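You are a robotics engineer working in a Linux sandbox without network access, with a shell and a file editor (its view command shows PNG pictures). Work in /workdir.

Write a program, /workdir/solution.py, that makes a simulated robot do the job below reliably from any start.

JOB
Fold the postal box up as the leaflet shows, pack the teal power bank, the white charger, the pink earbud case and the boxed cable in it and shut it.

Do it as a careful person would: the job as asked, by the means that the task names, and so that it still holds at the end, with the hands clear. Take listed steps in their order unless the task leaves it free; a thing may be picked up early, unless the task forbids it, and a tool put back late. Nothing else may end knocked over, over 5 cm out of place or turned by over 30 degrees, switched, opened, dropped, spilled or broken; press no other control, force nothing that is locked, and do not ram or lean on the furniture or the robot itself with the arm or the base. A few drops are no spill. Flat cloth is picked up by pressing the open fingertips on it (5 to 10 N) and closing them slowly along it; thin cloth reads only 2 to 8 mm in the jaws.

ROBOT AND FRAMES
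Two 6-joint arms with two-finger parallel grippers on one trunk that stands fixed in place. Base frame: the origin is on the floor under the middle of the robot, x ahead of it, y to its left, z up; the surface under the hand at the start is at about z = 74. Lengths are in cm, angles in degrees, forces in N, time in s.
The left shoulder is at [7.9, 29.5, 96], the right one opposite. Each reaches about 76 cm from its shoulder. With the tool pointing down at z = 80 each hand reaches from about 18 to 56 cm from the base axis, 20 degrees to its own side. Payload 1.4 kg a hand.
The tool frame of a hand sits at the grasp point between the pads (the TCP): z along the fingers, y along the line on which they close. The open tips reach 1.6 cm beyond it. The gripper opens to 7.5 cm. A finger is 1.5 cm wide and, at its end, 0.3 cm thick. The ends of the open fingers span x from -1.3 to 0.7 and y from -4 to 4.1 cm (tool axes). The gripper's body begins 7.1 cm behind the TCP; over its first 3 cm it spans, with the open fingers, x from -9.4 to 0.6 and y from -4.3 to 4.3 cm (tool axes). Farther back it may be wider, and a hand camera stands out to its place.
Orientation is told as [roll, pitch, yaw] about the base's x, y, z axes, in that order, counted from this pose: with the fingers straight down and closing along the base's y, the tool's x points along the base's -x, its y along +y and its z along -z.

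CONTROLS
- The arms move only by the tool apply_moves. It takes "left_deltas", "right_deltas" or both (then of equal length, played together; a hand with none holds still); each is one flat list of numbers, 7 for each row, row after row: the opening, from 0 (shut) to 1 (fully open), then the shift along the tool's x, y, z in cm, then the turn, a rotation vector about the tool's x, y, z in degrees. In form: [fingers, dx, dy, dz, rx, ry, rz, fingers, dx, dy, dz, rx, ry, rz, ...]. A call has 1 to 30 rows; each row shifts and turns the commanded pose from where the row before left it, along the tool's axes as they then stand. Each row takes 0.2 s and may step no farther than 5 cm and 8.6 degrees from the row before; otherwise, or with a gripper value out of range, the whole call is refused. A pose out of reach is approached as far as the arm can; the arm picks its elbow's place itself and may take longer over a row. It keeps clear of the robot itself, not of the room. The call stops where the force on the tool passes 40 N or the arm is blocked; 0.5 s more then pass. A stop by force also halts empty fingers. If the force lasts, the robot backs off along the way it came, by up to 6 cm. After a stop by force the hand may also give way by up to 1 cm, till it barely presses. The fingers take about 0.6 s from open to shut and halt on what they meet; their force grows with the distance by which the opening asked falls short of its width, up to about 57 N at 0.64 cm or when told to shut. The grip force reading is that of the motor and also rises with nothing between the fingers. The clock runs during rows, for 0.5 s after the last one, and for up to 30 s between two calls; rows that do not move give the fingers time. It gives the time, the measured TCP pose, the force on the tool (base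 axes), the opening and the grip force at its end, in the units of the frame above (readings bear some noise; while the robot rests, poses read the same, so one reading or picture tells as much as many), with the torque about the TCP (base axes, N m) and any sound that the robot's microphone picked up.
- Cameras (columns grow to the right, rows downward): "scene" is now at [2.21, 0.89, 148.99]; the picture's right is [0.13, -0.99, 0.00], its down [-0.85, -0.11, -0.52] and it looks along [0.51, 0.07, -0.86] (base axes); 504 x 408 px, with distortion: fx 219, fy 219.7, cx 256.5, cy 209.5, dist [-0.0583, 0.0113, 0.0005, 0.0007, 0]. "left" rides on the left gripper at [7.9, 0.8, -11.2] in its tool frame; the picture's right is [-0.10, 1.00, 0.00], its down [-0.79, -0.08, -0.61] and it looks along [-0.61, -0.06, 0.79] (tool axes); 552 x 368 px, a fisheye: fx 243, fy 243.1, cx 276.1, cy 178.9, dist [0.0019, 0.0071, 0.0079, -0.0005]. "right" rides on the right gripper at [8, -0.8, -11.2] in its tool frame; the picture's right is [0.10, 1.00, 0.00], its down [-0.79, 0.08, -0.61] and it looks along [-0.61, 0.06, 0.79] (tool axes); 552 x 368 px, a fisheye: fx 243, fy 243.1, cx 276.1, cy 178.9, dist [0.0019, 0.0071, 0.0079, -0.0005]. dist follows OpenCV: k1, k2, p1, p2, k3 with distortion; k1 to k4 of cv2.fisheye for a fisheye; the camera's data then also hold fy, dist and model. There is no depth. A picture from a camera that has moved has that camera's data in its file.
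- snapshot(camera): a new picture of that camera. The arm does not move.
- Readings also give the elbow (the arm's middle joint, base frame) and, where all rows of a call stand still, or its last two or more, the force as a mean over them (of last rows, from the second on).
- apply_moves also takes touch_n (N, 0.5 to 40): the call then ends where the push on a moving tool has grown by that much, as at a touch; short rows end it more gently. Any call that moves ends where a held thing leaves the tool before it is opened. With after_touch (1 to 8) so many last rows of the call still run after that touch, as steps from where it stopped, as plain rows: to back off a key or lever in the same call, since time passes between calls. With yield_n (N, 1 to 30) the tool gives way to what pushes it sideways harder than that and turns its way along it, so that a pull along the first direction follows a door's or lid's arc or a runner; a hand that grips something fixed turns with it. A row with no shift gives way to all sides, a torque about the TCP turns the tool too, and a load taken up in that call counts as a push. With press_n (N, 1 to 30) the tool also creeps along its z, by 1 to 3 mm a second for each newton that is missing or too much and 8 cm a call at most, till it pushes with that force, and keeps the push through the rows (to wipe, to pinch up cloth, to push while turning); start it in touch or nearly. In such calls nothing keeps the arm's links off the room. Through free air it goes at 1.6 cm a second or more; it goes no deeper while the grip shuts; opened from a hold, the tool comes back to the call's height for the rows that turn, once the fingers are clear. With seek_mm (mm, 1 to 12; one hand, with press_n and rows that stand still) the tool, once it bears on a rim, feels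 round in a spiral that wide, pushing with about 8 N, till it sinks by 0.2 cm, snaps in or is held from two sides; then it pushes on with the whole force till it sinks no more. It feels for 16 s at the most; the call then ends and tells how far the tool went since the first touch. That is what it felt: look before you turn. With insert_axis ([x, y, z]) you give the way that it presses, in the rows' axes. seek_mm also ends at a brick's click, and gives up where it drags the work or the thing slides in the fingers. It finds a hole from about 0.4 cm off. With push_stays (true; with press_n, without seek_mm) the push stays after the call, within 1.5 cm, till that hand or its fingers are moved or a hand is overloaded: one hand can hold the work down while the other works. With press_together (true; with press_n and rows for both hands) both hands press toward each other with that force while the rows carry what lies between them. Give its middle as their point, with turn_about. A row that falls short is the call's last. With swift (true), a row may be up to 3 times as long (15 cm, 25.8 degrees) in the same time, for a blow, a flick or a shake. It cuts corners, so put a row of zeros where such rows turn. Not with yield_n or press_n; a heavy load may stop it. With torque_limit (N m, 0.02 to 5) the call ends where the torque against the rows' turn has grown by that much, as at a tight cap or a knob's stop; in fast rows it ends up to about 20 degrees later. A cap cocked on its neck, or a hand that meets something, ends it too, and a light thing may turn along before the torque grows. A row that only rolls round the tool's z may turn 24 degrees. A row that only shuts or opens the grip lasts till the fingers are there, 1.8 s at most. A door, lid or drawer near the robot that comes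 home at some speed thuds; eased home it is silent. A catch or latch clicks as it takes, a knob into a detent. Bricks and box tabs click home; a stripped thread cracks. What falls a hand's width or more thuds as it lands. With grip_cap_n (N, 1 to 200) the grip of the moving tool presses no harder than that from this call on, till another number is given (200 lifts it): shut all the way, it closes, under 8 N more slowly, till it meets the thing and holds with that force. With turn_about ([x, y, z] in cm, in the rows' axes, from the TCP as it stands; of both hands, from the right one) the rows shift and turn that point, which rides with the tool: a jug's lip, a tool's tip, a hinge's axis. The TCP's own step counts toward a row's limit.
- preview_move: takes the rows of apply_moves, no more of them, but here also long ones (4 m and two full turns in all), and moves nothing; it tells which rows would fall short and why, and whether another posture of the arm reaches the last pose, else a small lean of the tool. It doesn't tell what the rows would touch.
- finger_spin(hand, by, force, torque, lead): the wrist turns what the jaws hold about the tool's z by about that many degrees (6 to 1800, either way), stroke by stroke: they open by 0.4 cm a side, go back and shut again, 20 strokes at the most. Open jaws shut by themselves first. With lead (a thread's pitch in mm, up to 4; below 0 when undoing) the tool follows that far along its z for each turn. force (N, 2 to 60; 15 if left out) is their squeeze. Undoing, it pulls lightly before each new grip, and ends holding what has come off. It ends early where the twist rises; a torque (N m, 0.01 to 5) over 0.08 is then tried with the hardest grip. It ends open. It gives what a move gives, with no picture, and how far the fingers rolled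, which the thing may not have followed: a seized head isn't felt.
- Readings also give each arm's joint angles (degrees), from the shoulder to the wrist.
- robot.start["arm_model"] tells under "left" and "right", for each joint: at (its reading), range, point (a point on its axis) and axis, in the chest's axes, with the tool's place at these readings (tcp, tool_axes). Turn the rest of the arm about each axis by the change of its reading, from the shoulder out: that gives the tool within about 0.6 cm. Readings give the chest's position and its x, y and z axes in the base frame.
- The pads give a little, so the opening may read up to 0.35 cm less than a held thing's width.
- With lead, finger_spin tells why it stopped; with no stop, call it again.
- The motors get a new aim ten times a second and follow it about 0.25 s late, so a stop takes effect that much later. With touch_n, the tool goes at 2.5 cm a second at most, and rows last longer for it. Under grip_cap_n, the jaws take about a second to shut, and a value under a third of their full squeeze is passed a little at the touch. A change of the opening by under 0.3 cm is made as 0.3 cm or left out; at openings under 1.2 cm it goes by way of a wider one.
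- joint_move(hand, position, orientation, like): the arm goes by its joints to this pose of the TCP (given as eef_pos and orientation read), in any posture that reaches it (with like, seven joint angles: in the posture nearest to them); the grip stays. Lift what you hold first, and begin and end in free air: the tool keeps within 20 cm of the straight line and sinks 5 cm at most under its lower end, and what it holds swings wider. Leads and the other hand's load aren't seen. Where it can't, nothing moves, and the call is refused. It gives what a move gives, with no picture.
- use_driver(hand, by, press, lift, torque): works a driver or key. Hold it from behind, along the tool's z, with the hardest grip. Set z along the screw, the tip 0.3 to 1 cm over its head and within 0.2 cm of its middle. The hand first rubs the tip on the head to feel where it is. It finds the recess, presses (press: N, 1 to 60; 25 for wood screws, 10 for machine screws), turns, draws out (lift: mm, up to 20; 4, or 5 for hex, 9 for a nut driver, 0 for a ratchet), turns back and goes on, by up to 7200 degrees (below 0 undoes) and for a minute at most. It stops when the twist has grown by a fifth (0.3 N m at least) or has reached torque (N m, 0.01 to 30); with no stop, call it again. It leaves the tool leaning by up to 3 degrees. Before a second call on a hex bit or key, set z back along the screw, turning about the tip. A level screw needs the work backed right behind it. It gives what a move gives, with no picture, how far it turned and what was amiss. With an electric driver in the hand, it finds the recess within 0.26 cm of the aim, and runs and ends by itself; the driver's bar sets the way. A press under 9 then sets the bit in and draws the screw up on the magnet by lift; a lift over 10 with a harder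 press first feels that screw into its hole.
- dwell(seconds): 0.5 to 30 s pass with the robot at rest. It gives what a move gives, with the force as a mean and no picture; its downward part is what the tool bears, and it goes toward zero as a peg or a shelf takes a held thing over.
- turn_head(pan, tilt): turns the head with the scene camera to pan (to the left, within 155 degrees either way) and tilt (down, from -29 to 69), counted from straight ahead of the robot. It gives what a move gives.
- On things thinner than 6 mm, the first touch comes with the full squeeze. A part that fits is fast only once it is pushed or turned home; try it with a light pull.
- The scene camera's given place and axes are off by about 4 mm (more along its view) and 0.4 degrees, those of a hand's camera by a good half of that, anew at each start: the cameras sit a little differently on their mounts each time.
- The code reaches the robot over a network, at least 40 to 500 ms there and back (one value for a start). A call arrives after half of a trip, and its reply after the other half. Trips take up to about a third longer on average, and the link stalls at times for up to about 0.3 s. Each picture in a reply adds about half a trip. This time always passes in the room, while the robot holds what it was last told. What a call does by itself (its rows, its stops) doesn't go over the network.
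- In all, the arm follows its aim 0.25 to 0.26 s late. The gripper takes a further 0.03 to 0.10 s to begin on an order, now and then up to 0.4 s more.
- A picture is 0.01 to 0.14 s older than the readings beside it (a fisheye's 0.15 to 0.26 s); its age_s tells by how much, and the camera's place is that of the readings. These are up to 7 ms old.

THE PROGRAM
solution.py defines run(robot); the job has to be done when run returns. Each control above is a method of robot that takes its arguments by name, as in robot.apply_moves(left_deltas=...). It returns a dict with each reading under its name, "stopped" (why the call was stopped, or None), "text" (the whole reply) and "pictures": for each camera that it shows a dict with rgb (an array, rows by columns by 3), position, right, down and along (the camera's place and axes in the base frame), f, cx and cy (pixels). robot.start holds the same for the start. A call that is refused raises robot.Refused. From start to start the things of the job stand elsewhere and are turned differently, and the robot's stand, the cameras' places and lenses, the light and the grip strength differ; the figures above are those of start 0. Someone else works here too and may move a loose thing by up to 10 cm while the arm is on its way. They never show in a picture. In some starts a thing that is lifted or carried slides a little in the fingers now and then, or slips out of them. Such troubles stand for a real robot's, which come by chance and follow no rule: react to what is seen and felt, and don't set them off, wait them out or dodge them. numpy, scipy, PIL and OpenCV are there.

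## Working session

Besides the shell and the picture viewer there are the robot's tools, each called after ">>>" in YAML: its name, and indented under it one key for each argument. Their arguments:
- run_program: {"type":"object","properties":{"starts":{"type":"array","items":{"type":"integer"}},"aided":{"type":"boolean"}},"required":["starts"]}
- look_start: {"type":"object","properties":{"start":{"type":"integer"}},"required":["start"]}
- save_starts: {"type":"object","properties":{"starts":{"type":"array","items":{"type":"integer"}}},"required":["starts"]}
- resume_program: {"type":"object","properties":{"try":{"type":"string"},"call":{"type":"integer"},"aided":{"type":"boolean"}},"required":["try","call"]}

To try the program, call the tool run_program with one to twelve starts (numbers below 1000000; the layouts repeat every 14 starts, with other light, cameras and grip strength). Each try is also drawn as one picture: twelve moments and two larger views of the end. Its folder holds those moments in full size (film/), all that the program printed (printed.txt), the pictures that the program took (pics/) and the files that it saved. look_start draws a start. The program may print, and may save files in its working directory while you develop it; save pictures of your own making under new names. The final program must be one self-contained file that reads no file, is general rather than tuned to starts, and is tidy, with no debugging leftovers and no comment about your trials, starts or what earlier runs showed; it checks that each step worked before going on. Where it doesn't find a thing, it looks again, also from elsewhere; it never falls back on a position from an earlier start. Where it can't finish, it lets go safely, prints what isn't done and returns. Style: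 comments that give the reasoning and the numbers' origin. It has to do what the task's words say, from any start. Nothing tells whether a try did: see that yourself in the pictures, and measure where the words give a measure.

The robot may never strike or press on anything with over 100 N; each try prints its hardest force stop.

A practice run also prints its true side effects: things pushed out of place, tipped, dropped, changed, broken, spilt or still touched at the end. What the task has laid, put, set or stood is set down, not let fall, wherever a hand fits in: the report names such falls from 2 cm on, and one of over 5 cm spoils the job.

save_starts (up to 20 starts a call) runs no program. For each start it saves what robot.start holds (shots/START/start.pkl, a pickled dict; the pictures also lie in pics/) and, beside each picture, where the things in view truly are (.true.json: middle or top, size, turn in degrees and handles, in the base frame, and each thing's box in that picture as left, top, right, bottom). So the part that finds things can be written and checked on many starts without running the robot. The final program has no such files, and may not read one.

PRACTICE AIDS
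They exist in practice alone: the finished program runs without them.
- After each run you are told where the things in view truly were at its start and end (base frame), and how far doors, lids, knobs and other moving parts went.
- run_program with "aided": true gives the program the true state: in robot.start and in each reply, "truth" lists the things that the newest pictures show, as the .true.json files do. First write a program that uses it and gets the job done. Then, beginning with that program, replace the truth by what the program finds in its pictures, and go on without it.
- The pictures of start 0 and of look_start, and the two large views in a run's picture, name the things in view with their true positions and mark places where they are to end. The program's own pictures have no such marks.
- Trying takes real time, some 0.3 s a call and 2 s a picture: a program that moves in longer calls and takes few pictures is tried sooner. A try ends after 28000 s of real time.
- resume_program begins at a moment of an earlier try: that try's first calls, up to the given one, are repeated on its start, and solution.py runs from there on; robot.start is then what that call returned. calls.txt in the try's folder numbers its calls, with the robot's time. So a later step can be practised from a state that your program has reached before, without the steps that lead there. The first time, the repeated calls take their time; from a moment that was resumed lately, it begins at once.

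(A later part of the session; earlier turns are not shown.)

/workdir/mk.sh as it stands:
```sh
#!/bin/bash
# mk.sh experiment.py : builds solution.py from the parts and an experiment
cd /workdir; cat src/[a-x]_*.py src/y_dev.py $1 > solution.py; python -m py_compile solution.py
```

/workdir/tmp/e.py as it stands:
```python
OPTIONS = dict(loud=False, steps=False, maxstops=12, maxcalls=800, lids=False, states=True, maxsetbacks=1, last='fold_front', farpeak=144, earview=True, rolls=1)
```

>>> run_program:
  starts: [68,67,54,78,48,47]
  aided: true

```text
start 68: the program crashed; ended at 912 s after 662 calls; force stops 0; side effects: none; picture: runs/116_start68/film.png
truly, at the start (base frame, cm): postal box middle [47.2, -18.1, 74.1], turned -168.0 degrees; teal power bank middle [64.5, 9.5, 75.7], turned 160.0 degrees; postal box inside top [47.2, -18.3, 74.3], turned -168.0 degrees; white charger middle [57.0, 12.1, 75.7], turned 160.0 degrees; pink earbud case middle [50.0, 14.7, 75.7], turned 160.0 degrees; boxed cable middle [42.5, 17.4, 75.6], turned 160.0 degrees; postal box right front ear middle [33.6, -9.5, 74.1], turned to -0.0 degrees (shut 90.0, open 0.0); postal box right side middle [35.9, -20.5, 74.1], turned to 0.0 degrees (shut 90.0, open 0.0); postal box front wall middle [44.9, -7.3, 74.1], turned to -0.0 degrees (shut 90.0, open 0.0); postal box wall top middle [44.4, -4.6, 74.1], turned to -0.0 degrees (shut 90.0, open 0.0); postal box inner wall middle [43.8, -2.0, 74.1], turned to -0.0 degrees (shut 90.0, open 0.0); postal box right back ear middle [38.2, -31.3, 74.1], turned to 0.0 degrees (shut 90.0, open 0.0); postal box back wall middle [49.5, -29.0, 74.1], turned to -0.0 degrees (shut 90.0, open 0.0); postal box left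 front ear middle [56.2, -4.8, 74.1], turned to -0.0 degrees (shut 90.0, open 0.0); postal box left side middle [58.5, -15.8, 74.1], turned to 0.0 degrees (shut 90.0, open 0.0); postal box right lid wing middle [41.4, -41.8, 74.1], turned to 0.0 degrees (shut 90.0, open 0.0)
truly, at the end (base frame, cm): postal box middle [40.7, -12.4, 74.2], turned -180.0 degrees; teal power bank middle [64.5, 9.5, 75.7], turned 160.0 degrees; postal box inside top [40.7, -12.6, 74.3], turned -180.0 degrees; white charger middle [57.0, 12.1, 75.7], turned 160.0 degrees; pink earbud case middle [50.0, 14.7, 75.7], turned 160.0 degrees; boxed cable middle [42.5, 17.4, 75.6], turned 160.0 degrees; postal box right side middle [31.1, -12.4, 76.5], turned to 79.5 degrees (shut 90.0, open 0.0); postal box right back ear middle [31.2, -23.5, 76.5], turned to -0.8 degrees (shut 90.0, open 0.0); postal box right front ear middle [33.9, -3.6, 77.0], turned to 79.3 degrees (shut 90.0, open 0.0); postal box back wall middle [40.8, -23.5, 74.2], turned to -0.1 degrees (shut 90.0, open 0.0); postal box inner wall middle [40.7, -3.0, 79.5], turned to 66.5 degrees (shut 90.0, open 0.0); postal box front wall middle [40.7, -2.2, 76.1], turned to 51.8 degrees (shut 90.0, open 0.0); postal box wall top middle [40.7, -0.8, 78.3], turned to 40.2 degrees (shut 90.0, open 0.0); postal box right lid wing middle [30.3, -34.4, 74.2], turned to 1.3 degrees (shut 90.0, open 0.0); postal box left side middle [50.3, -12.3, 76.5], turned to 79.5 degrees (shut 90.0, open 0.0); postal box left back ear middle [50.4, -23.4, 76.5], turned to 0.1 degrees (shut 90.0, open 0.0)
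truly, parts that move: postal box right front ear turns from 90 (shut) to 0 (open) degrees: -0 at the start, -2.2 to 137.4 on the way, 79.3 at the end; postal box right side turns from 90 (shut) to 0 (open) degrees: 0 at the start, 0 to 135.5 on the way, 79.5 at the end; postal box front wall turns from 90 (shut) to 0 (open) degrees: -0 at the start, -0 to 90.6 on the way, 51.8 at the end; postal box wall top turns from 90 (shut) to 0 (open) degrees: -0 at the start, -0 to 74.9 on the way, 40.2 at the end; postal box inner wall turns from 90 (shut) to 0 (open) degrees: -0 at the start, -0.1 to 117.5 on the way, 66.5 at the end; postal box right back ear turns from 90 (shut) to 0 (open) degrees: 0 at the start, -2.1 to 0.1 on the way, -0.8 at the end; postal box back wall turns from 90 (shut) to 0 (open) degrees: -0 at the start, -0.2 to 2.5 on the way, -0.1 at the end; postal box left front ear turns from 90 (shut) to 0 (open) degrees: -0 at the start, -0 to 136.6 on the way, 79.4 at the end

[ns@7] 4/4 4/5 6/8 8/10 12/14 27/29 40/41 72/73 78/79 
[fs@253] 13/10 27/22 40/37 71/69 76/74 
[bring@405] p 
[fe@424] 72/73,88 77/75,66 view 75,72/75,66 
[bring@450] 
[front@460] clicks 0 53/52,40,66 Setback: the front wall does not lock

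[bring@574] 
[front@584] clicks 0 53/52,40,66 Setback: the front wall does not lock
END 662 52,-0,0?,0?,1,0?
Traceback (most recent call last):
  File "solution.py", line 1972, in run
    steps[0][0]()
    ~~~~~~~~~~~^^
  File "solution.py", line 1470, in fold_front
    raise Trouble('the front wall does not lock')
<run_path>.Trouble: the front wall does not lock

During handling of the above exception, another exception occurred:

Traceback (most recent call last):
  File "solution.py", line 1981, in run
    setback(job, trouble)  #D
    ~~~~~~~^^^^^^^^^^^^^^
  File "solution.py", line 2067, in setback
    if DEV['setbacks'] > DEV.get('maxsetbacks', 1): finale(job); raise SystemExit
                                                    ~~~~~~^^^^^
  File "solution.py", line 2071, in finale
    if DEV.get('last'): raise RuntimeError('partial practice build: stops here on purpose')
                        ^^^^^^^^^^^^^^^^^^^^^^^^^^^^^^^^^^^^^^^^^^^^^^^^^^^^^^^^^^^^^^^^^^^
RuntimeError: partial practice build: stops here on purpose

start 67: the program crashed; ended at 663 s after 543 calls; force stops 0; side effects: none; picture: runs/116_start67/film.png
truly, at the start (base frame, cm): postal box middle [52.5, -20.7, 74.1], turned 173.0 degrees; teal power bank middle [68.8, 9.2, 75.7], turned 178.0 degrees; postal box inside top [52.4, -20.8, 74.3], turned 173.0 degrees; white charger middle [60.8, 9.4, 75.7], turned 178.0 degrees; pink earbud case middle [53.5, 9.8, 75.7], turned 178.0 degrees; boxed cable middle [45.5, 10.1, 75.6], turned 178.0 degrees; postal box right side middle [41.0, -19.2, 74.1], turned to 0.0 degrees (shut 90.0, open 0.0); postal box right front ear middle [42.5, -8.0, 74.1], turned to -0.0 degrees (shut 90.0, open 0.0); postal box right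 back ear middle [39.6, -30.1, 74.1], turned to 0.0 degrees (shut 90.0, open 0.0); postal box front wall middle [53.9, -9.7, 74.1], turned to -0.0 degrees (shut 90.0, open 0.0); postal box wall top middle [54.3, -7.0, 74.1], turned to -0.0 degrees (shut 90.0, open 0.0); postal box inner wall middle [54.6, -4.3, 74.1], turned to 0.0 degrees (shut 90.0, open 0.0); work tray middle [57.1, 10.1, 74.3], turned 178.0 degrees; postal box back wall middle [51.0, -31.6, 74.1], turned to -0.0 degrees (shut 90.0, open 0.0); postal box right lid wing middle [39.1, -41.0, 74.1], turned to 0.0 degrees (shut 90.0, open 0.0); postal box lid middle [49.6, -42.1, 74.1], turned to 0.0 degrees (shut 90.0, open 0.0)
truly, at the end (base frame, cm): postal box middle [39.2, -17.0, 74.2], turned -179.0 degrees; teal power bank middle [68.8, 9.2, 75.7], turned 178.0 degrees; postal box inside top [39.2, -17.2, 74.3], turned -179.0 degrees; white charger middle [60.8, 9.4, 75.7], turned 178.0 degrees; pink earbud case middle [53.5, 9.8, 75.7], turned 178.0 degrees; boxed cable middle [45.5, 10.1, 75.6], turned 178.0 degrees; postal box right lid wing middle [28.9, -39.1, 74.2], turned to 0.7 degrees (shut 90.0, open 0.0); postal box right back ear middle [30.2, -28.1, 76.5], turned to -1.0 degrees (shut 90.0, open 0.0); postal box lid middle [39.5, -38.6, 74.1], turned to 0.0 degrees (shut 90.0, open 0.0); postal box lid flap middle [39.6, -48.7, 74.1], turned to 0.0 degrees (shut 90.0, open 0.0); postal box back wall middle [39.3, -28.1, 74.2], turned to -0.0 degrees (shut 90.0, open 0.0); postal box right side middle [30.1, -17.1, 76.6], turned to 91.5 degrees (shut 90.0, open 0.0); postal box left lid wing middle [50.0, -38.8, 74.2], turned to 0.1 degrees (shut 90.0, open 0.0); postal box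 left back ear middle [48.6, -27.9, 76.5], turned to -1.1 degrees (shut 90.0, open 0.0); postal box left side middle [48.4, -16.9, 76.6], turned to 88.8 degrees (shut 90.0, open 0.0); postal box wall top middle [39.1, -8.7, 79.0], turned to 80.9 degrees (shut 90.0, open 0.0)
truly, parts that move: postal box right side turns from 90 (shut) to 0 (open) degrees: 0 at the start, 0 to 135.4 on the way, 91.5 at the end; postal box right front ear turns from 90 (shut) to 0 (open) degrees: -0 at the start, -2 to 127 on the way, 89.6 at the end; postal box right back ear turns from 90 (shut) to 0 (open) degrees: 0 at the start, -2 to 0.2 on the way, -1 at the end; postal box front wall turns from 90 (shut) to 0 (open) degrees: -0 at the start, -0 to 90.6 on the way, 89.5 at the end; postal box wall top turns from 90 (shut) to 0 (open) degrees: -0 at the start, -0 to 98.7 on the way, 80.9 at the end; postal box inner wall turns from 90 (shut) to 0 (open) degrees: 0 at the start, 0 to 108.8 on the way, 98.1 at the end; postal box back wall turns from 90 (shut) to 0 (open) degrees: -0 at the start, -0.3 to 1.6 on the way, -0 at the end; postal box right lid wing turns from 90 (shut) to 0 (open) degrees: 0 at the start, 0 to 0.7 on the way, 0.7 at the end

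[ns@7] 2/4 4/6 14/14 43/42 72/73 76/78 
[fs@201] 4/4 7/6 14/14 26/25 39/38 71/72 78/78 
[bring@401] p 
[fe@420] 59/60,88 67/67,88 80/68,69 view 68,74/68,69 
[bring@453] 
[front@463] clicks 2 92/90,81,98 END 543 90,-0,0,0,1,0
Traceback (most recent call last):
  File "solution.py", line 1975, in run
    finale(job)  #D
    ~~~~~~^^^^^
  File "solution.py", line 2071, in finale
    if DEV.get('last'): raise RuntimeError('partial practice build: stops here on purpose')
                        ^^^^^^^^^^^^^^^^^^^^^^^^^^^^^^^^^^^^^^^^^^^^^^^^^^^^^^^^^^^^^^^^^^^
RuntimeError: partial practice build: stops here on purpose

start 54: the program crashed; ended at 769 s after 571 calls; force stops 0; side effects: none; picture: runs/116_start54/film.png
truly, at the start (base frame, cm): postal box middle [47.2, -18.1, 74.1], turned -168.0 degrees; teal power bank middle [64.5, 9.5, 75.7], turned 160.0 degrees; postal box inside top [47.2, -18.3, 74.3], turned -168.0 degrees; white charger middle [57.0, 12.1, 75.7], turned 160.0 degrees; pink earbud case middle [50.0, 14.7, 75.7], turned 160.0 degrees; boxed cable middle [42.5, 17.4, 75.6], turned 160.0 degrees; postal box right front ear middle [33.6, -9.5, 74.1], turned to -0.0 degrees (shut 90.0, open 0.0); postal box right side middle [35.9, -20.5, 74.1], turned to 0.0 degrees (shut 90.0, open 0.0); work tray middle [53.5, 13.9, 74.3], turned 160.0 degrees; postal box front wall middle [44.9, -7.3, 74.1], turned to -0.0 degrees (shut 90.0, open 0.0); postal box inner wall middle [43.8, -2.0, 74.1], turned to -0.0 degrees (shut 90.0, open 0.0); postal box wall top middle [44.4, -4.6, 74.1], turned to -0.0 degrees (shut 90.0, open 0.0); postal box right back ear middle [38.2, -31.3, 74.1], turned to 0.0 degrees (shut 90.0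, open 0.0); postal box back wall middle [49.5, -29.0, 74.1], turned to -0.0 degrees (shut 90.0, open 0.0); postal box left front ear middle [56.2, -4.8, 74.1], turned to -0.0 degrees (shut 90.0, open 0.0); postal box left side middle [58.5, -15.8, 74.1], turned to 0.0 degrees (shut 90.0, open 0.0)
truly, at the end (base frame, cm): postal box middle [39.6, -12.9, 74.1], turned -177.0 degrees; teal power bank middle [64.5, 9.5, 75.7], turned 160.0 degrees; postal box inside top [39.6, -13.1, 74.3], turned -177.0 degrees; white charger middle [57.0, 12.1, 75.7], turned 160.0 degrees; pink earbud case middle [50.0, 14.7, 75.7], turned 160.0 degrees; boxed cable middle [42.5, 17.4, 75.6], turned 160.0 degrees; postal box right lid wing middle [30.1, -35.3, 74.2], turned to 0.4 degrees (shut 90.0, open 0.0); postal box right back ear middle [31.0, -24.4, 76.5], turned to -0.5 degrees (shut 90.0, open 0.0); postal box lid flap middle [41.1, -44.6, 74.1], turned to 0.0 degrees (shut 90.0, open 0.0); postal box lid middle [40.6, -34.5, 74.2], turned to -0.0 degrees (shut 90.0, open 0.0); postal box back wall middle [40.1, -24.0, 74.2], turned to 0.0 degrees (shut 90.0, open 0.0); postal box right side middle [30.5, -13.4, 76.6], turned to 91.6 degrees (shut 90.0, open 0.0); postal box left lid wing middle [51.2, -34.4, 74.2], turned to 0.1 degrees (shut 90.0, open 0.0); postal box left back ear middle [49.3, -23.5, 76.5], turned to 0.1 degrees (shut 90.0, open 0.0); postal box left side middle [48.8, -12.5, 76.6], turned to 88.8 degrees (shut 90.0, open 0.0); postal box wall top middle [39.2, -4.6, 79.0], turned to 77.3 degrees (shut 90.0, open 0.0)
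truly, parts that move: postal box right front ear turns from 90 (shut) to 0 (open) degrees: -0 at the start, -4.7 to 132.1 on the way, 89.6 at the end; postal box right side turns from 90 (shut) to 0 (open) degrees: 0 at the start, 0 to 136.9 on the way, 91.6 at the end; postal box front wall turns from 90 (shut) to 0 (open) degrees: -0 at the start, -0 to 90.6 on the way, 89.6 at the end; postal box inner wall turns from 90 (shut) to 0 (open) degrees: -0 at the start, -0 to 109 on the way, 101.6 at the end; postal box wall top turns from 90 (shut) to 0 (open) degrees: -0 at the start, -0.1 to 85.8 on the way, 77.3 at the end; postal box right back ear turns from 90 (shut) to 0 (open) degrees: 0 at the start, -4.7 to 0.1 on the way, -0.5 at the end; postal box back wall turns from 90 (shut) to 0 (open) degrees: -0 at the start, -0.1 to 1.8 on the way, 0 at the end; postal box left front ear turns from 90 (shut) to 0 (open) degrees: -0 at the start, -0 to 141.5 on the way, 89.6 at the end

[ns@7] 8/9 9/10 20/23 36/37 69/71 77/78 79/81 
[fs@195] 7/5 16/13 32/26 34/30 38/33 67/64 78/76 79/76 
[bring@426] p 
[fe@445] 69/70,89 78/77,69 view 78,75/77,69 
[bring@471] 
[front@481] clicks 2 92/90,77,102 END 571 90,0,-0,0,0,0
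Traceback (most recent call last):
  File "solution.py", line 1975, in run
    finale(job)  #D
    ~~~~~~^^^^^
  File "solution.py", line 2071, in finale
    if DEV.get('last'): raise RuntimeError('partial practice build: stops here on purpose')
                        ^^^^^^^^^^^^^^^^^^^^^^^^^^^^^^^^^^^^^^^^^^^^^^^^^^^^^^^^^^^^^^^^^^^
RuntimeError: partial practice build: stops here on purpose

start 78: the program crashed; ended at 586 s after 539 calls; force stops 0; side effects: none; picture: runs/116_start78/film.png
truly, at the start (base frame, cm): postal box middle [37.4, -21.5, 74.1], turned 167.0 degrees; teal power bank middle [68.8, 14.3, 75.7], turned -170.0 degrees; postal box inside top [37.3, -21.7, 74.3], turned 167.0 degrees; white charger middle [60.9, 12.8, 75.7], turned -170.0 degrees; pink earbud case middle [53.6, 11.7, 75.7], turned -170.0 degrees; boxed cable middle [45.7, 10.3, 75.6], turned -170.0 degrees; postal box right side middle [26.1, -19.0, 74.1], turned to 0.0 degrees (shut 90.0, open 0.0); postal box back wall middle [35.0, -32.4, 74.1], turned to -0.0 degrees (shut 90.0, open 0.0); postal box front wall middle [39.8, -10.7, 74.1], turned to -0.0 degrees (shut 90.0, open 0.0); postal box left side middle [48.7, -24.1, 74.1], turned to 0.0 degrees (shut 90.0, open 0.0); postal box wall top middle [40.4, -8.1, 74.1], turned to -0.0 degrees (shut 90.0, open 0.0); postal box right back ear middle [23.7, -29.8, 74.1], turned to 0.0 degrees (shut 90.0, open 0.0); postal box right front ear middle [28.6, -8.0, 74.1], turned to -0.0 degrees (shut 90.0, open 0.0); postal box left back ear middle [46.2, -34.8, 74.1], turned to 0.0 degrees (shut 90.0, open 0.0); postal box inner wall middle [41.0, -5.4, 74.1], turned to -0.0 degrees (shut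 90.0, open 0.0); postal box left front ear middle [51.1, -13.1, 74.1], turned to -0.0 degrees (shut 90.0, open 0.0)
truly, at the end (base frame, cm): postal box middle [40.6, -18.9, 74.1], turned 179.0 degrees; teal power bank middle [68.8, 14.3, 75.7], turned -170.0 degrees; postal box inside top [40.6, -19.0, 74.3], turned 179.0 degrees; white charger middle [60.9, 12.8, 75.7], turned -170.0 degrees; pink earbud case middle [53.6, 11.7, 75.7], turned -170.0 degrees; boxed cable middle [45.7, 10.3, 75.6], turned -170.0 degrees; postal box right lid wing middle [29.7, -40.7, 74.2], turned to 1.4 degrees (shut 90.0, open 0.0); postal box right back ear middle [31.2, -29.8, 76.5], turned to -0.9 degrees (shut 90.0, open 0.0); postal box lid middle [40.3, -40.5, 74.1], turned to -0.0 degrees (shut 90.0, open 0.0); postal box lid flap middle [40.1, -50.6, 74.2], turned to 0.0 degrees (shut 90.0, open 0.0); postal box back wall middle [40.4, -30.0, 74.1], turned to 0.0 degrees (shut 90.0, open 0.0); postal box right side middle [31.4, -18.8, 76.6], turned to 89.7 degrees (shut 90.0, open 0.0); postal box left back ear middle [49.6, -30.0, 76.5], turned to -0.1 degrees (shut 90.0, open 0.0); postal box left lid wing middle [50.8, -41.0, 74.2], turned to 0.1 degrees (shut 90.0, open 0.0); postal box right front ear middle [34.4, -10.5, 76.6], turned to 89.6 degrees (shut 90.0, open 0.0); postal box wall top middle [40.7, -10.5, 79.0], turned to 79.9 degrees (shut 90.0, open 0.0)
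truly, parts that move: postal box right side turns from 90 (shut) to 0 (open) degrees: 0 at the start, 0 to 135.9 on the way, 89.7 at the end; postal box back wall turns from 90 (shut) to 0 (open) degrees: -0 at the start, -0.2 to 2.4 on the way, 0 at the end; postal box front wall turns from 90 (shut) to 0 (open) degrees: -0 at the start, -0 to 90.6 on the way, 89.5 at the end; postal box left side turns from 90 (shut) to 0 (open) degrees: 0 at the start, 0 to 133.7 on the way, 88.7 at the end; postal box wall top turns from 90 (shut) to 0 (open) degrees: -0 at the start, -0 to 93.9 on the way, 79.9 at the end; postal box right back ear turns from 90 (shut) to 0 (open) degrees: 0 at the start, -2.8 to 0.1 on the way, -0.9 at the end; postal box right front ear turns from 90 (shut) to 0 (open) degrees: -0 at the start, -2.9 to 121.6 on the way, 89.6 at the end; postal box left back ear turns from 90 (shut) to 0 (open) degrees: 0 at the start, -0.2 to 0.1 on the way, -0.1 at the end

[ns@7] 10/11 21/23 24/24 37/36 74/74 78/78 
[fs@182] 5/4 8/6 21/18 34/31 -41/44 44/44 71/72 75/75 
[bring@404] p 
[fe@423] 63/61,84 76/65,66 view 65,69/65,66 
[bring@449] 
[front@459] clicks 2 92/90,80,99 END 539 90,0,-0,0,1,0
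Traceback (most recent call last):
  File "solution.py", line 1975, in run
    finale(job)  #D
    ~~~~~~^^^^^
  File "solution.py", line 2071, in finale
    if DEV.get('last'): raise RuntimeError('partial practice build: stops here on purpose')
                        ^^^^^^^^^^^^^^^^^^^^^^^^^^^^^^^^^^^^^^^^^^^^^^^^^^^^^^^^^^^^^^^^^^^
RuntimeError: partial practice build: stops here on purpose

start 48: the program crashed; ended at 765 s after 678 calls; force stops 1, the hardest at 40 N; side effects: none; picture: runs/116_start48/film.png
truly, at the start (base frame, cm): postal box middle [45.8, -15.0, 74.1], turned -178.0 degrees; teal power bank middle [52.9, 14.8, 75.7], turned 5.0 degrees; postal box inside top [45.8, -15.2, 74.3], turned -178.0 degrees; white charger middle [60.8, 15.6, 75.7], turned 5.0 degrees; pink earbud case middle [68.2, 16.1, 75.7], turned 5.0 degrees; boxed cable middle [76.2, 16.8, 75.6], turned 5.0 degrees; postal box right front ear middle [33.8, -4.3, 74.1], turned to -0.0 degrees (shut 90.0, open 0.0); postal box right side middle [34.2, -15.5, 74.1], turned to 0.0 degrees (shut 90.0, open 0.0); postal box front wall middle [45.4, -4.0, 74.1], turned to -0.0 degrees (shut 90.0, open 0.0); postal box wall top middle [45.2, -1.2, 74.1], turned to -0.0 degrees (shut 90.0, open 0.0); postal box right back ear middle [34.7, -26.5, 74.1], turned to 0.0 degrees (shut 90.0, open 0.0); postal box inner wall middle [45.1, 1.5, 74.1], turned to 0.0 degrees (shut 90.0, open 0.0); postal box back wall middle [46.2, -26.1, 74.1], turned to -0.0 degrees (shut 90.0, open 0.0); postal box left front ear middle [56.9, -3.4, 74.1], turned to -0.0 degrees (shut 90.0, open 0.0); postal box left side middle [57.3, -14.6, 74.1], turned to 0.0 degrees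 (shut 90.0, open 0.0); postal box right lid wing middle [36.1, -37.4, 74.1], turned to 0.0 degrees (shut 90.0, open 0.0)
truly, at the end (base frame, cm): postal box middle [39.0, -14.6, 74.2], turned -178.0 degrees; teal power bank middle [52.9, 14.8, 75.7], turned 5.0 degrees; postal box inside top [39.0, -14.8, 74.3], turned -178.0 degrees; white charger middle [60.8, 15.6, 75.7], turned 5.0 degrees; pink earbud case middle [68.2, 16.1, 75.7], turned 5.0 degrees; boxed cable middle [76.2, 16.8, 75.6], turned 5.0 degrees; postal box right lid wing middle [29.1, -36.9, 74.2], turned to 0.0 degrees (shut 90.0, open 0.0); postal box right back ear middle [30.1, -25.9, 76.6], turned to -0.3 degrees (shut 90.0, open 0.0); postal box lid middle [39.7, -36.2, 74.1], turned to 0.2 degrees (shut 90.0, open 0.0); postal box lid flap middle [40.0, -46.3, 74.2], turned to 0.0 degrees (shut 90.0, open 0.0); postal box back wall middle [39.3, -25.7, 74.2], turned to -0.2 degrees (shut 90.0, open 0.0); postal box right side middle [29.8, -14.9, 76.6], turned to 88.7 degrees (shut 90.0, open 0.0); postal box left lid wing middle [50.2, -36.2, 74.2], turned to 0.3 degrees (shut 90.0, open 0.0); postal box left back ear middle [48.5, -25.3, 76.6], turned to -0.9 degrees (shut 90.0, open 0.0); postal box right front ear middle [32.4, -6.5, 76.6], turned to 89.6 degrees (shut 90.0, open 0.0); postal box left side middle [48.1, -14.3, 76.6], turned to 88.8 degrees (shut 90.0, open 0.0)
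truly, parts that move: postal box right front ear turns from 90 (shut) to 0 (open) degrees: -0 at the start, -0.6 to 124.2 on the way, 89.6 at the end; postal box right side turns from 90 (shut) to 0 (open) degrees: 0 at the start, 0 to 131.5 on the way, 88.7 at the end; postal box front wall turns from 90 (shut) to 0 (open) degrees: -0 at the start, -0 to 90.6 on the way, 89.5 at the end; postal box wall top turns from 90 (shut) to 0 (open) degrees: -0 at the start, -0.2 to 96.5 on the way, 80.9 at the end; postal box right back ear turns from 90 (shut) to 0 (open) degrees: 0 at the start, -0.3 to 0.1 on the way, -0.3 at the end; postal box inner wall turns from 90 (shut) to 0 (open) degrees: 0 at the start, -0.2 to 109 on the way, 98.1 at the end; postal box back wall turns from 90 (shut) to 0 (open) degrees: -0 at the start, -1.2 to 1 on the way, -0.2 at the end; postal box left front ear turns from 90 (shut) to 0 (open) degrees: -0 at the start, -1 to 133.6 on the way, 89.6 at the end

[ns@7] 9/10 35/34 66/67 STOP leave  3 (right hand): force 40 N  74/75 74/75 
[fs@171] 2/1 1/1 2/1 1/1 1/1 2/2 5/4 5/4 7/6 17/14 30/28 51/51 78/77 78/77 
[bring@537] p 
[fe@556] 54/56,84 65/66,84 79/68,69 view 68,75/68,69 
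[bring@592] 
[front@602] clicks 2 92/90,81,98 END 678 90,-0,0,0,0,0
Traceback (most recent call last):
  File "solution.py", line 1975, in run
    finale(job)  #D
    ~~~~~~^^^^^
  File "solution.py", line 2071, in finale
    if DEV.get('last'): raise RuntimeError('partial practice build: stops here on purpose')
                        ^^^^^^^^^^^^^^^^^^^^^^^^^^^^^^^^^^^^^^^^^^^^^^^^^^^^^^^^^^^^^^^^^^^
RuntimeError: partial practice build: stops here on purpose

start 47: the program crashed; ended at 763 s after 638 calls; force stops 0; side effects: none; picture: runs/116_start47/film.png
truly, at the start (base frame, cm): postal box middle [49.1, -19.5, 74.1], turned 158.0 degrees; teal power bank middle [57.5, 8.3, 75.7], turned 148.0 degrees; postal box inside top [49.1, -19.7, 74.3], turned 158.0 degrees; white charger middle [50.6, 12.5, 75.7], turned 148.0 degrees; pink earbud case middle [44.4, 16.5, 75.7], turned 148.0 degrees; boxed cable middle [37.6, 20.8, 75.6], turned 148.0 degrees; postal box right side middle [38.4, -15.2, 74.1], turned to 0.0 degrees (shut 90.0, open 0.0); postal box right front ear middle [42.6, -4.8, 74.1], turned to -0.0 degrees (shut 90.0, open 0.0); postal box right back ear middle [34.3, -25.4, 74.1], turned to 0.0 degrees (shut 90.0, open 0.0); postal box front wall middle [53.3, -9.3, 74.1], turned to -0.0 degrees (shut 90.0, open 0.0); postal box wall top middle [54.3, -6.7, 74.1], turned to -0.0 degrees (shut 90.0, open 0.0); postal box inner wall middle [55.3, -4.2, 74.1], turned to 0.0 degrees (shut 90.0, open 0.0); postal box back wall middle [45.0, -29.8, 74.1], turned to -0.0 degrees (shut 90.0, open 0.0); work tray middle [47.7, 14.9, 74.3], turned 148.0 degrees; postal box right lid wing middle [31.2, -36.0, 74.1],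 turned to 0.0 degrees (shut 90.0, open 0.0); postal box left side middle [59.9, -23.9, 74.1], turned to 0.0 degrees (shut 90.0, open 0.0)
truly, at the end (base frame, cm): postal box middle [41.1, -14.8, 74.1], turned 179.0 degrees; teal power bank middle [57.5, 8.3, 75.7], turned 148.0 degrees; postal box inside top [41.1, -14.9, 74.3], turned 179.0 degrees; white charger middle [50.6, 12.5, 75.7], turned 148.0 degrees; pink earbud case middle [44.4, 16.5, 75.7], turned 148.0 degrees; boxed cable middle [37.6, 20.8, 75.6], turned 148.0 degrees; postal box right lid wing middle [30.1, -36.5, 74.2], turned to 0.6 degrees (shut 90.0, open 0.0); postal box right back ear middle [31.7, -25.6, 76.5], turned to -0.6 degrees (shut 90.0, open 0.0); postal box lid flap middle [40.4, -46.5, 74.2], turned to 0.0 degrees (shut 90.0, open 0.0); postal box lid middle [40.6, -36.4, 74.1], turned to -0.0 degrees (shut 90.0, open 0.0); postal box back wall middle [40.9, -25.8, 74.1], turned to 0.0 degrees (shut 90.0, open 0.0); postal box right side middle [32.0, -14.5, 76.6], turned to 89.8 degrees (shut 90.0, open 0.0); postal box left lid wing middle [51.2, -36.9, 74.2], turned to 0.1 degrees (shut 90.0, open 0.0); postal box left back ear middle [50.1, -26.0, 76.5], turned to 0.0 degrees (shut 90.0, open 0.0); work tray middle [47.7, 14.9, 74.3], turned 148.0 degrees; postal box right front ear middle [35.1, -6.3, 76.6], turned to 89.6 degrees (shut 90.0, open 0.0)
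truly, parts that move: postal box right side turns from 90 (shut) to 0 (open) degrees: 0 at the start, 0 to 134.7 on the way, 89.8 at the end; postal box right front ear turns from 90 (shut) to 0 (open) degrees: -0 at the start, -0.9 to 124 on the way, 89.6 at the end; postal box right back ear turns from 90 (shut) to 0 (open) degrees: 0 at the start, -0.9 to 0.4 on the way, -0.6 at the end; postal box front wall turns from 90 (shut) to 0 (open) degrees: -0 at the start, -0 to 90.6 on the way, 89.5 at the end; postal box wall top turns from 90 (shut) to 0 (open) degrees: -0 at the start, -0.1 to 97.7 on the way, 80.4 at the end; postal box inner wall turns from 90 (shut) to 0 (open) degrees: 0 at the start, 0 to 111.5 on the way, 98.7 at the end; postal box back wall turns from 90 (shut) to 0 (open) degrees: -0 at the start, -0.5 to 0.9 on the way, 0 at the end; postal box right lid wing turns from 90 (shut) to 0 (open) degrees: 0 at the start, 0 to 0.6 on the way, 0.6 at the end

[ns@7] 8/10 18/21 35/38 51/53 78/77 79/79 
[fs@187] 1/1 4/5 7/7 8/8 9/10 12/14 25/24 39/37 69/70 74/75 74/75 
[bring@498] p 
[fe@517] 59/60,86 67/68,86 78/71,65 view 71,71/71,65 
[bring@552] 
[front@562] JAM clicks 2 92/90,80,99 END 638 90,0,-0,0,1,0
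Traceback (most recent call last):
  File "solution.py", line 1975, in run
    finale(job)  #D
    ~~~~~~^^^^^
  File "solution.py", line 2071, in finale
    if DEV.get('last'): raise RuntimeError('partial practice build: stops here on purpose')
                        ^^^^^^^^^^^^^^^^^^^^^^^^^^^^^^^^^^^^^^^^^^^^^^^^^^^^^^^^^^^^^^^^^^^
RuntimeError: partial practice build: stops here on purpose
```

```bash
cd /workdir; for s in 68 54 47 67 78 48; do echo == $s; grep -E "^(nudged|up|looked|z[0-9]|eased|hooked|down|pinched|slid|let go)" runs/116_start$s/detail.txt | head -$([ $s = 68 ] && echo 32 || echo 13) | cut -c1-120; done
```

```text
== 68
nudged 0,-0,-0  | 88,74 | 73,75 [-2.5  7.3] [ 0.  1. -1.] w0.0 g44
up 78,6,5  | 84,70 | 88,85 [0.1 7.1] [-1.  2. -0.] w1.0 g1 [39.8, -13.6] 3
looked 41,1,1  | 92,70? | 89,75 [8.9 9.7] [ 0.  0. -0.] w7.5 g0 [39.8, -13.5] 0
z5.1 90,66,18  | 92,82 | 90,116 [-4.5  5.3] [-1.  3.  7.] w5.3 g0
z4.1 90,69,30  | 92,89 | 90,115 [-4.4  4.3] [-0.  1.  8.] w4.6 g0
z3.1 90,70,48  | 92,87 | 90,93 [-4.1  3. ] [-1.  2.  4.] w4.6 g0
hooked 90,71,59  | 92,87 | 90,92 [-4.   2.3] [-0.  0.  4.] w4.2 g0
down 87,68,73  | 92,87 | 90,89 [-1.9  3.3] [ 2. -3. -0.] w2.4 g2 [39.8, -13.3] 0
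down 88,70,75  | 92,87 | 90,89 [-2.   2.9] [-2.  1.  5.] w2.3 g1
down 89,75,92 tab -1.78 | 92,88 | 90,90 [-1.6  1.5] [-1.  1.  4.] w1.9 g2
pinched 90,68,112 tab -0.63 | 92,88 | 90,90 [-0.9  1.4] [-0. -1.  5.] w0.9 g50 [39.7, -13.4] 0
slid 0 90,69,111 tab -0.63 | 92,88 | 90,90 [-0.8  0.8] [ 0.  1. 19.] w0.9 g14
slid 0 90,69,111 tab -0.63 | 92,88 | 90,90 [-0.7  0.1] [ 1.  0. 21.] w0.9 g14
pinched 90,64,115 tab -0.63 | 92,88 | 90,90 [-0.4  2. ] [ 0.  6. -2.] w0.9 g55 [40.2, -12.7] 3
slid 0 90,65,115 tab -0.64 | 92,88 | 90,90 [-0.8  1. ] [-1.  1.  5.] w1.0 g18 [39.8, -13.4] 1
slid 0 90,65,115 tab -0.64 | 92,88 | 90,90 [-0.8  0.7] [ 1.  0. 16.] w1.0 g19 [39.8, -13.4] 0
pinched 90,63,117 tab -0.63 | 92,88 | 90,90 [-0.4  1.8] [ 3. -2.  0.] w0.9 g57 [39.9, -12.9] 2
slid 0 90,63,116 tab -0.63 | 92,88 | 90,90 [-0.6  1. ] [-0. -1.  8.] w0.9 g14 [39.9, -13.3] 0
slid 0 90,64,115 tab -0.64 | 92,88 | 90,90 [-0.6  0.8] [ 0.  0. 17.] w0.9 g15
pinched 90,64,116 tab -0.63 | 92,88 | 90,90 [-0.5  2.1] [ 2.  7. -1.] w0.9 g58 [40.5, -12.8] 3
slid 0 90,64,115 tab -0.64 | 92,88 | 90,90 [-0.9  1. ] [1. 1. 7.] w1.0 g20 [40.0, -13.5] 1
slid 0 90,65,115 tab -0.63 | 92,88 | 90,90 [-1.   0.6] [ 0.  2. 15.] w1.0 g21 [39.9, -13.6] 0
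let go 52,40,66  | 92,79 | 88,79 [-3.6  9.2] [ 1. -1. -0.] w7.5 g0 [40.1, -12.9] 2
hooked 90,36,64  | 92,84 | 90,114 [-2.3  5.5] [-1.  3.  4.] w3.2 g0 [40.5, -12.8] 0
down 88,50,86  | 92,85 | 90,89 [-2.1  3.9] [-1.  1.  4.] w2.2 g0 [40.5, -12.9] 0
down 88,53,97  | 92,86 | 90,89? [-2.2  2.8] [0. 2. 5.] w2.2 g1
down 89,61,104 tab -1.89 | 92,88 | 90,89? [-1.7  1.4] [-1.  1.  3.] w1.7 g1
pinched 90,62,118 tab -0.63 | 92,88 | 90,90 [-0.8  1.4] [ 3. -4.  3.] w0.8 g58 [40.5, -12.8] 1
slid 0 90,65,115 tab -0.63 | 92,88 | 90,90 [-0.7  0.8] [-1. -0. 20.] w0.9 g15 [40.5, -12.8] 0
slid 0 90,68,112 tab -0.63 | 92,88 | 90,90 [-0.6  0.1] [ 0. -1. 21.] w0.9 g16
pinched 90,63,117 tab -0.63 | 92,88 | 90,90 [-0.5  2.1] [-0.  4. -0.] w0.9 g33 [40.6, -12.2] 2
slid 0 90,64,116 tab -0.63 | 92,88 | 90,90 [-1.   1.2] [-0.  4. 10.] w0.9 g36 [40.4, -13.0] 0
== 54
nudged 0,-0,-0  | 89,77 | 70,77 [-2.6  7.1] [-1. -0. -2.] w0.0 g44 [39.3, -13.6] 0
up 77,7,6  | 84,73 | 88,85 [0.1 7. ] [-1.  3. -0.] w0.9 g1 [39.3, -13.5] 4
looked 40,1,1  | 92,73 | 89,77 [8.9 9.5] [-0.  0.  1.] w7.5 g0 [39.3, -13.4] 0
z5.1 90,66,20  | 92,84 | 90,111 [-4.4  5.1] [0. 2. 7.] w5.2 g0
z4.1 90,71,32  | 92,89 | 90,106 [-4.3  4. ] [0. 1. 7.] w4.6 g0
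z3.1 90,72,48  | 92,87 | 90,93 [-4.   2.9] [1. 2. 6.] w4.6 g0
hooked 89,72,58  | 92,87 | 90,92 [-4.   2.1] [ 0. -1.  5.] w4.2 g0
down 89,74,72  | 92,88 | 90,91 [-1.9  3. ] [ 2. -3. -1.] w2.1 g3 [39.3, -13.2] 0
down 89,76,72  | 92,88 | 90,91 [-1.9  2.7] [-2.  1.  7.] w2.1 g3
down 89,86,77 tab -2.07 | 92,89 | 90,90 [-1.6  1.7] [-2.  3.  9.] w1.9 g5
pinched 90,71,109 tab -0.63 | 92,88 | 90,90 [-0.9  1.7] [ 0. -0. 10.] w0.9 g49 [39.3, -13.3] 0
slid 0 90,77,103 tab -0.63 | 92,89 | 90,90 [-0.8  0.8] [ 0.  1. 22.] w0.9 g15
slid 0 90,79,101 tab -0.63 | 92,89 | 90,90 [-0.7  0. ] [ 1. -0. 21.] w0.9 g15
== 47
nudged 0,-0,-0  | 86,75 | 68,71 [-2.6  7.1] [-2.  1. -1.] w0.0 g44
up 75,8,7  | 78,69 | 86,83 [0.4 7.4] [0. 3. 1.] w1.0 g0 [41.1, -15.0] 0
looked 38,1,1  | 90,69? | 86,71 [ 9.3 10. ] [-0.  0.  0.] w7.5 g0 [41.1, -14.8] 0
z5.1 91,86,12  | 90,91 | 90,111 [-4.   5.2] [-1.  4.  7.] w5.3 g0
z4.1 90,88,14  | 90,92 | 90,108 [-3.9  4.9] [-0.  4. 16.] w4.5 g0
eased 84,75,6  | 90,85 | 89,90 [-3.4  6.8] [ 1. -0.  1.] w5.0 g0
z5.1 90,92,10  | 90,90 | 90,94 [-4.1  5. ] [-2.  2.  3.] w5.0 g0
z4.1 89,98,20  | 90,90 | 90,91 [-3.9  4. ] [-2.  3.  5.] w4.5 g0
z3.1 90,98,32  | 90,90 | 90,90 [-4.1  2.9] [-2.  2.  4.] w4.6 g0
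hooked 90,97,37  | 90,90 | 90,90 [-3.9  2.2] [-1.  2.  3.] w4.2 g2
down 88,82,76 tab -2.51 | 90,88 | 90,90 [-1.5  2.9] [ 1. -3. -1.] w2.3 g2 [41.1, -14.4] 1
down 88,86,74 tab -2.30 | 90,89 | 90,90 [-1.8  2.3] [-1.  1.  2.] w2.3 g1 [41.2, -14.6] 0
down 89,75,95 tab -1.47 | 90,88 | 90,90 [-1.5  1.4] [ 0. -0.  3.] w1.8 g3 [41.1, -14.7] 0
== 67
nudged 0,-0,-0  | 88,78 | 67,68 [-2.6  7.2] [-0.  0. -1.] w0.0 g31
up 75,7,6  | 79,71 | 86,84 [0.2 7.1] [-2.  4. -1.] w1.0 g0 [39.2, -17.6] 0
looked 38,1,1  | 91,71 | 88,68 [8.7 9.7] [-0.  0.  0.] w7.5 g0 [39.2, -17.5] 0
z5.1 90,79,12  | 91,88 | 90,107 [-4.6  5.2] [-1.  2.  5.] w5.3 g1
z4.1 90,97,12  | 91,90 | 90,92 [-4.4  4. ] [-0.  0.  4.] w4.6 g1
z3.1 90,98,23  | 91,90 | 90,90 [-4.3  3.1] [-1.  2.  6.] w4.6 g0
hooked 90,98,36  | 91,90 | 90,90 [-4.3  2.2] [ 1. -3.  3.] w4.2 g1
down 88,97,55 tab -2.92 | 92,90 | 90,90 [-1.8  3.2] [ 1. -3. -1.] w2.2 g3 [39.0, -16.9] 1
down 88,97,55 tab -2.94 | 91,90 | 90,90 [-2.1  2.8] [-2.  1.  3.] w2.1 g2 [39.2, -17.2] 0
down 89,98,61 tab -2.43 | 91,90 | 90,90 [-1.9  2.4] [-3.  1. 13.] w1.9 g7
pinched 89,77,92 tab -1.58 | 91,88 | 90,90 [-1.5  2.5] [-1.  1. 14.] w1.3 g52
slid 0 89,76,93 tab -1.54 | 91,88 | 90,90 [-1.2  1.6] [-1.  2. 29.] w1.3 g18 [39.2, -17.3] 0
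slid 0 89,76,94 tab -1.51 | 91,88 | 90,90 [-1.2  0.9] [-1.  0. 31.] w1.4 g20
== 78
nudged 0,-0,-0  | 84,76 | 61,65 [-2.6  7.6] [ 2. -2. -1.] w0.0 g35
up 87,4,3  | 76,68 | 89,88 [1.2 6.7] [ 3. -1. -2.] w1.0 g1 [40.8, -19.7] 0
looked 41,1,1  | 89,67 | 85,65 [ 9.3 10. ] [0. 0. 1.] w7.5 g0 [40.6, -19.4] 0
z5.1 91,82,13  | 89,89 | 90,106 [-3.7  4.8] [1. 0. 4.] w5.3 g0 [40.7, -19.4] 0
z4.1 90,92,13  | 89,90 | 90,92 [-2.7  3.3] [-1.  1.  2.] w4.7 g2
z3.1 90,93,42  | 89,90 | 90,90 [-3.3  2.7] [ 2. -2.  2.] w4.6 g1
hooked 90,94,46  | 90,90 | 90,90 [-3.7  2.3] [ 0. -3.  2.] w4.2 g2 [40.6, -19.3] 0
down 89,90,71 tab -2.19 | 89,89 | 90,90 [-3.9  4.5] [-0. -2.  4.] w2.3 g7 [40.4, -19.0] 0
down 89,90,72 tab -2.19 | 92,89 | 90,90 [-0.2  2. ] [ 1.  1. -5.] w2.3 g6 [41.8, -18.8] 6
down 89,87,76 tab -2.07 | 92,89 | 90,90 [-0.   1.5] [ 1. -0. -2.] w2.1 g14 [41.7, -19.3] 6
pinched 90,71,109 tab -0.63 | 88,88 | 90,90 [-0.8  2.3] [-1. -0.  7.] w0.9 g50 [41.2, -19.4] 1
slid 0 90,74,106 tab -0.64 | 88,88 | 90,90 [-0.9  1.2] [-0.  0. 20.] w0.9 g13 [41.1, -19.5] 0
slid 0 90,74,106 tab -0.63 | 88,88 | 90,90 [-0.9  0.9] [ 1.  0. 28.] w0.9 g13
== 48
nudged 1,0,-0  | 84,77 | 66,68 [-2.5  7.2] [ 1. -1. -1.] w0.0 g44 [39.6, -14.8] 1
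up 68,9,8  | 78,70 | 84,80 [0.5 7.3] [-0.  3. -0.] w0.8 g1 [39.2, -14.9] 2
looked 33,1,1  | 88,70 | 82,68 [ 9.2 10.1] [ 0. -1.  1.] w7.5 g0 [39.2, -14.8] 1
z5.1 91,79,14  | 89,88 | 90,109 [-4.4  5.4] [-1.  3.  8.] w5.3 g0 [39.4, -15.4] 1
z4.1 90,92,22  | 89,90 | 90,92 [-4.3  4.4] [-2.  2.  7.] w4.6 g1 [39.3, -15.4] 1
z3.1 90,96,34  | 90,90 | 90,92 [-4.6  3.4] [-0. -0.  5.] w4.6 g0
hooked 90,96,40  | 90,90 | 90,90 [-4.6  2.5] [ 1. -0.  5.] w4.2 g0 [39.1, -15.2] 1
down 89,96,59 tab -2.72 | 90,90 | 90,90 [-1.9  3.4] [ 2. -4. -2.] w2.4 g3 [39.1, -13.6] 3
down 89,96,58 tab -2.75 | 90,90 | 90,90 [-2.4  2.9] [-2. -1.  2.] w2.4 g1 [39.0, -14.2] 1
down 89,90,72 tab -2.19 | 89,89 | 90,90 [-2.6  1.9] [-1. -1. 12.] w2.0 g7 [38.9, -14.8] 1
pinched 90,70,109 tab -0.76 | 89,88 | 90,90 [-1.6  2. ] [ 0. -4. 12.] w1.0 g55 [39.1, -14.7] 1
slid 0 90,78,103 tab -0.64 | 89,89 | 90,90 [-1.5  0.6] [-2. -2. 14.] w1.0 g12
slid 0 90,79,101 tab -0.63 | 89,89 | 90,90 [-1.5  0.2] [-1. -2. 21.] w1.0 g12
```

```bash
cd /workdir; for s in 68 67 54 78 48 47; do d=runs/116_start$s; echo $s $(stat -c %y $d/solution.py $d/calls.txt $d/v001.pkl $d/v030.pkl $d/detail.txt $d/film.png 2>/dev/null | cut -c12-19) $(ls $d/pics | grep -c png); done; for s in 66 67 68 69 70 71 72 73 74 75 76 78; do d=runs/115_start$s; echo -n "$(stat -c %y $d/film.png | cut -c12-19) "; done; echo; cat rs.sh; grep -n "^== " runs/116_start68/detail.txt
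```

```text
68 10:58:35 00:00:00 10:58:50 11:18:40 11:39:01 00:00:00 135
67 10:57:38 00:00:00 10:57:56 11:17:42 11:26:26 00:00:00 85
54 10:57:32 00:00:00 10:57:49 11:18:20 11:27:42 00:00:00 90
78 10:58:36 00:00:00 10:58:48 11:15:31 11:23:12 00:00:00 84
48 10:57:41 00:00:00 10:57:55 11:13:01 11:28:09 00:00:00 94
47 10:57:42 00:00:00 10:57:57 11:16:58 11:30:35 00:00:00 90
00:00:00 00:00:00 00:00:00 00:00:00 00:00:00 00:00:00 00:00:00 00:00:00 00:00:00 00:00:00 00:00:00 00:00:00 
#!/bin/bash
# rs.sh runs/NNN_startS call : builds solution.py from tmp/e.py with the saved state of that try
cd /workdir; python - "$1" "$2" <<'P'
import sys,json
S=[json.loads(l) for l in open(sys.argv[1]+'/states.txt')]; c=int(sys.argv[2])
S=[d for d in S if d['calls']<=c][-1:]
open('tmp/r.py','w').write(f'STATES = {S}\nCALL = {c}\n'+open('tmp/e.py').read())
P
./mk.sh tmp/r.py
3:== near side call 7
34:== far side call 253
49:== bring call 405
53:== front ears call 424
60:== bring call 450
63:== front call 460
92:== bring call 574
95:== front call 584
```

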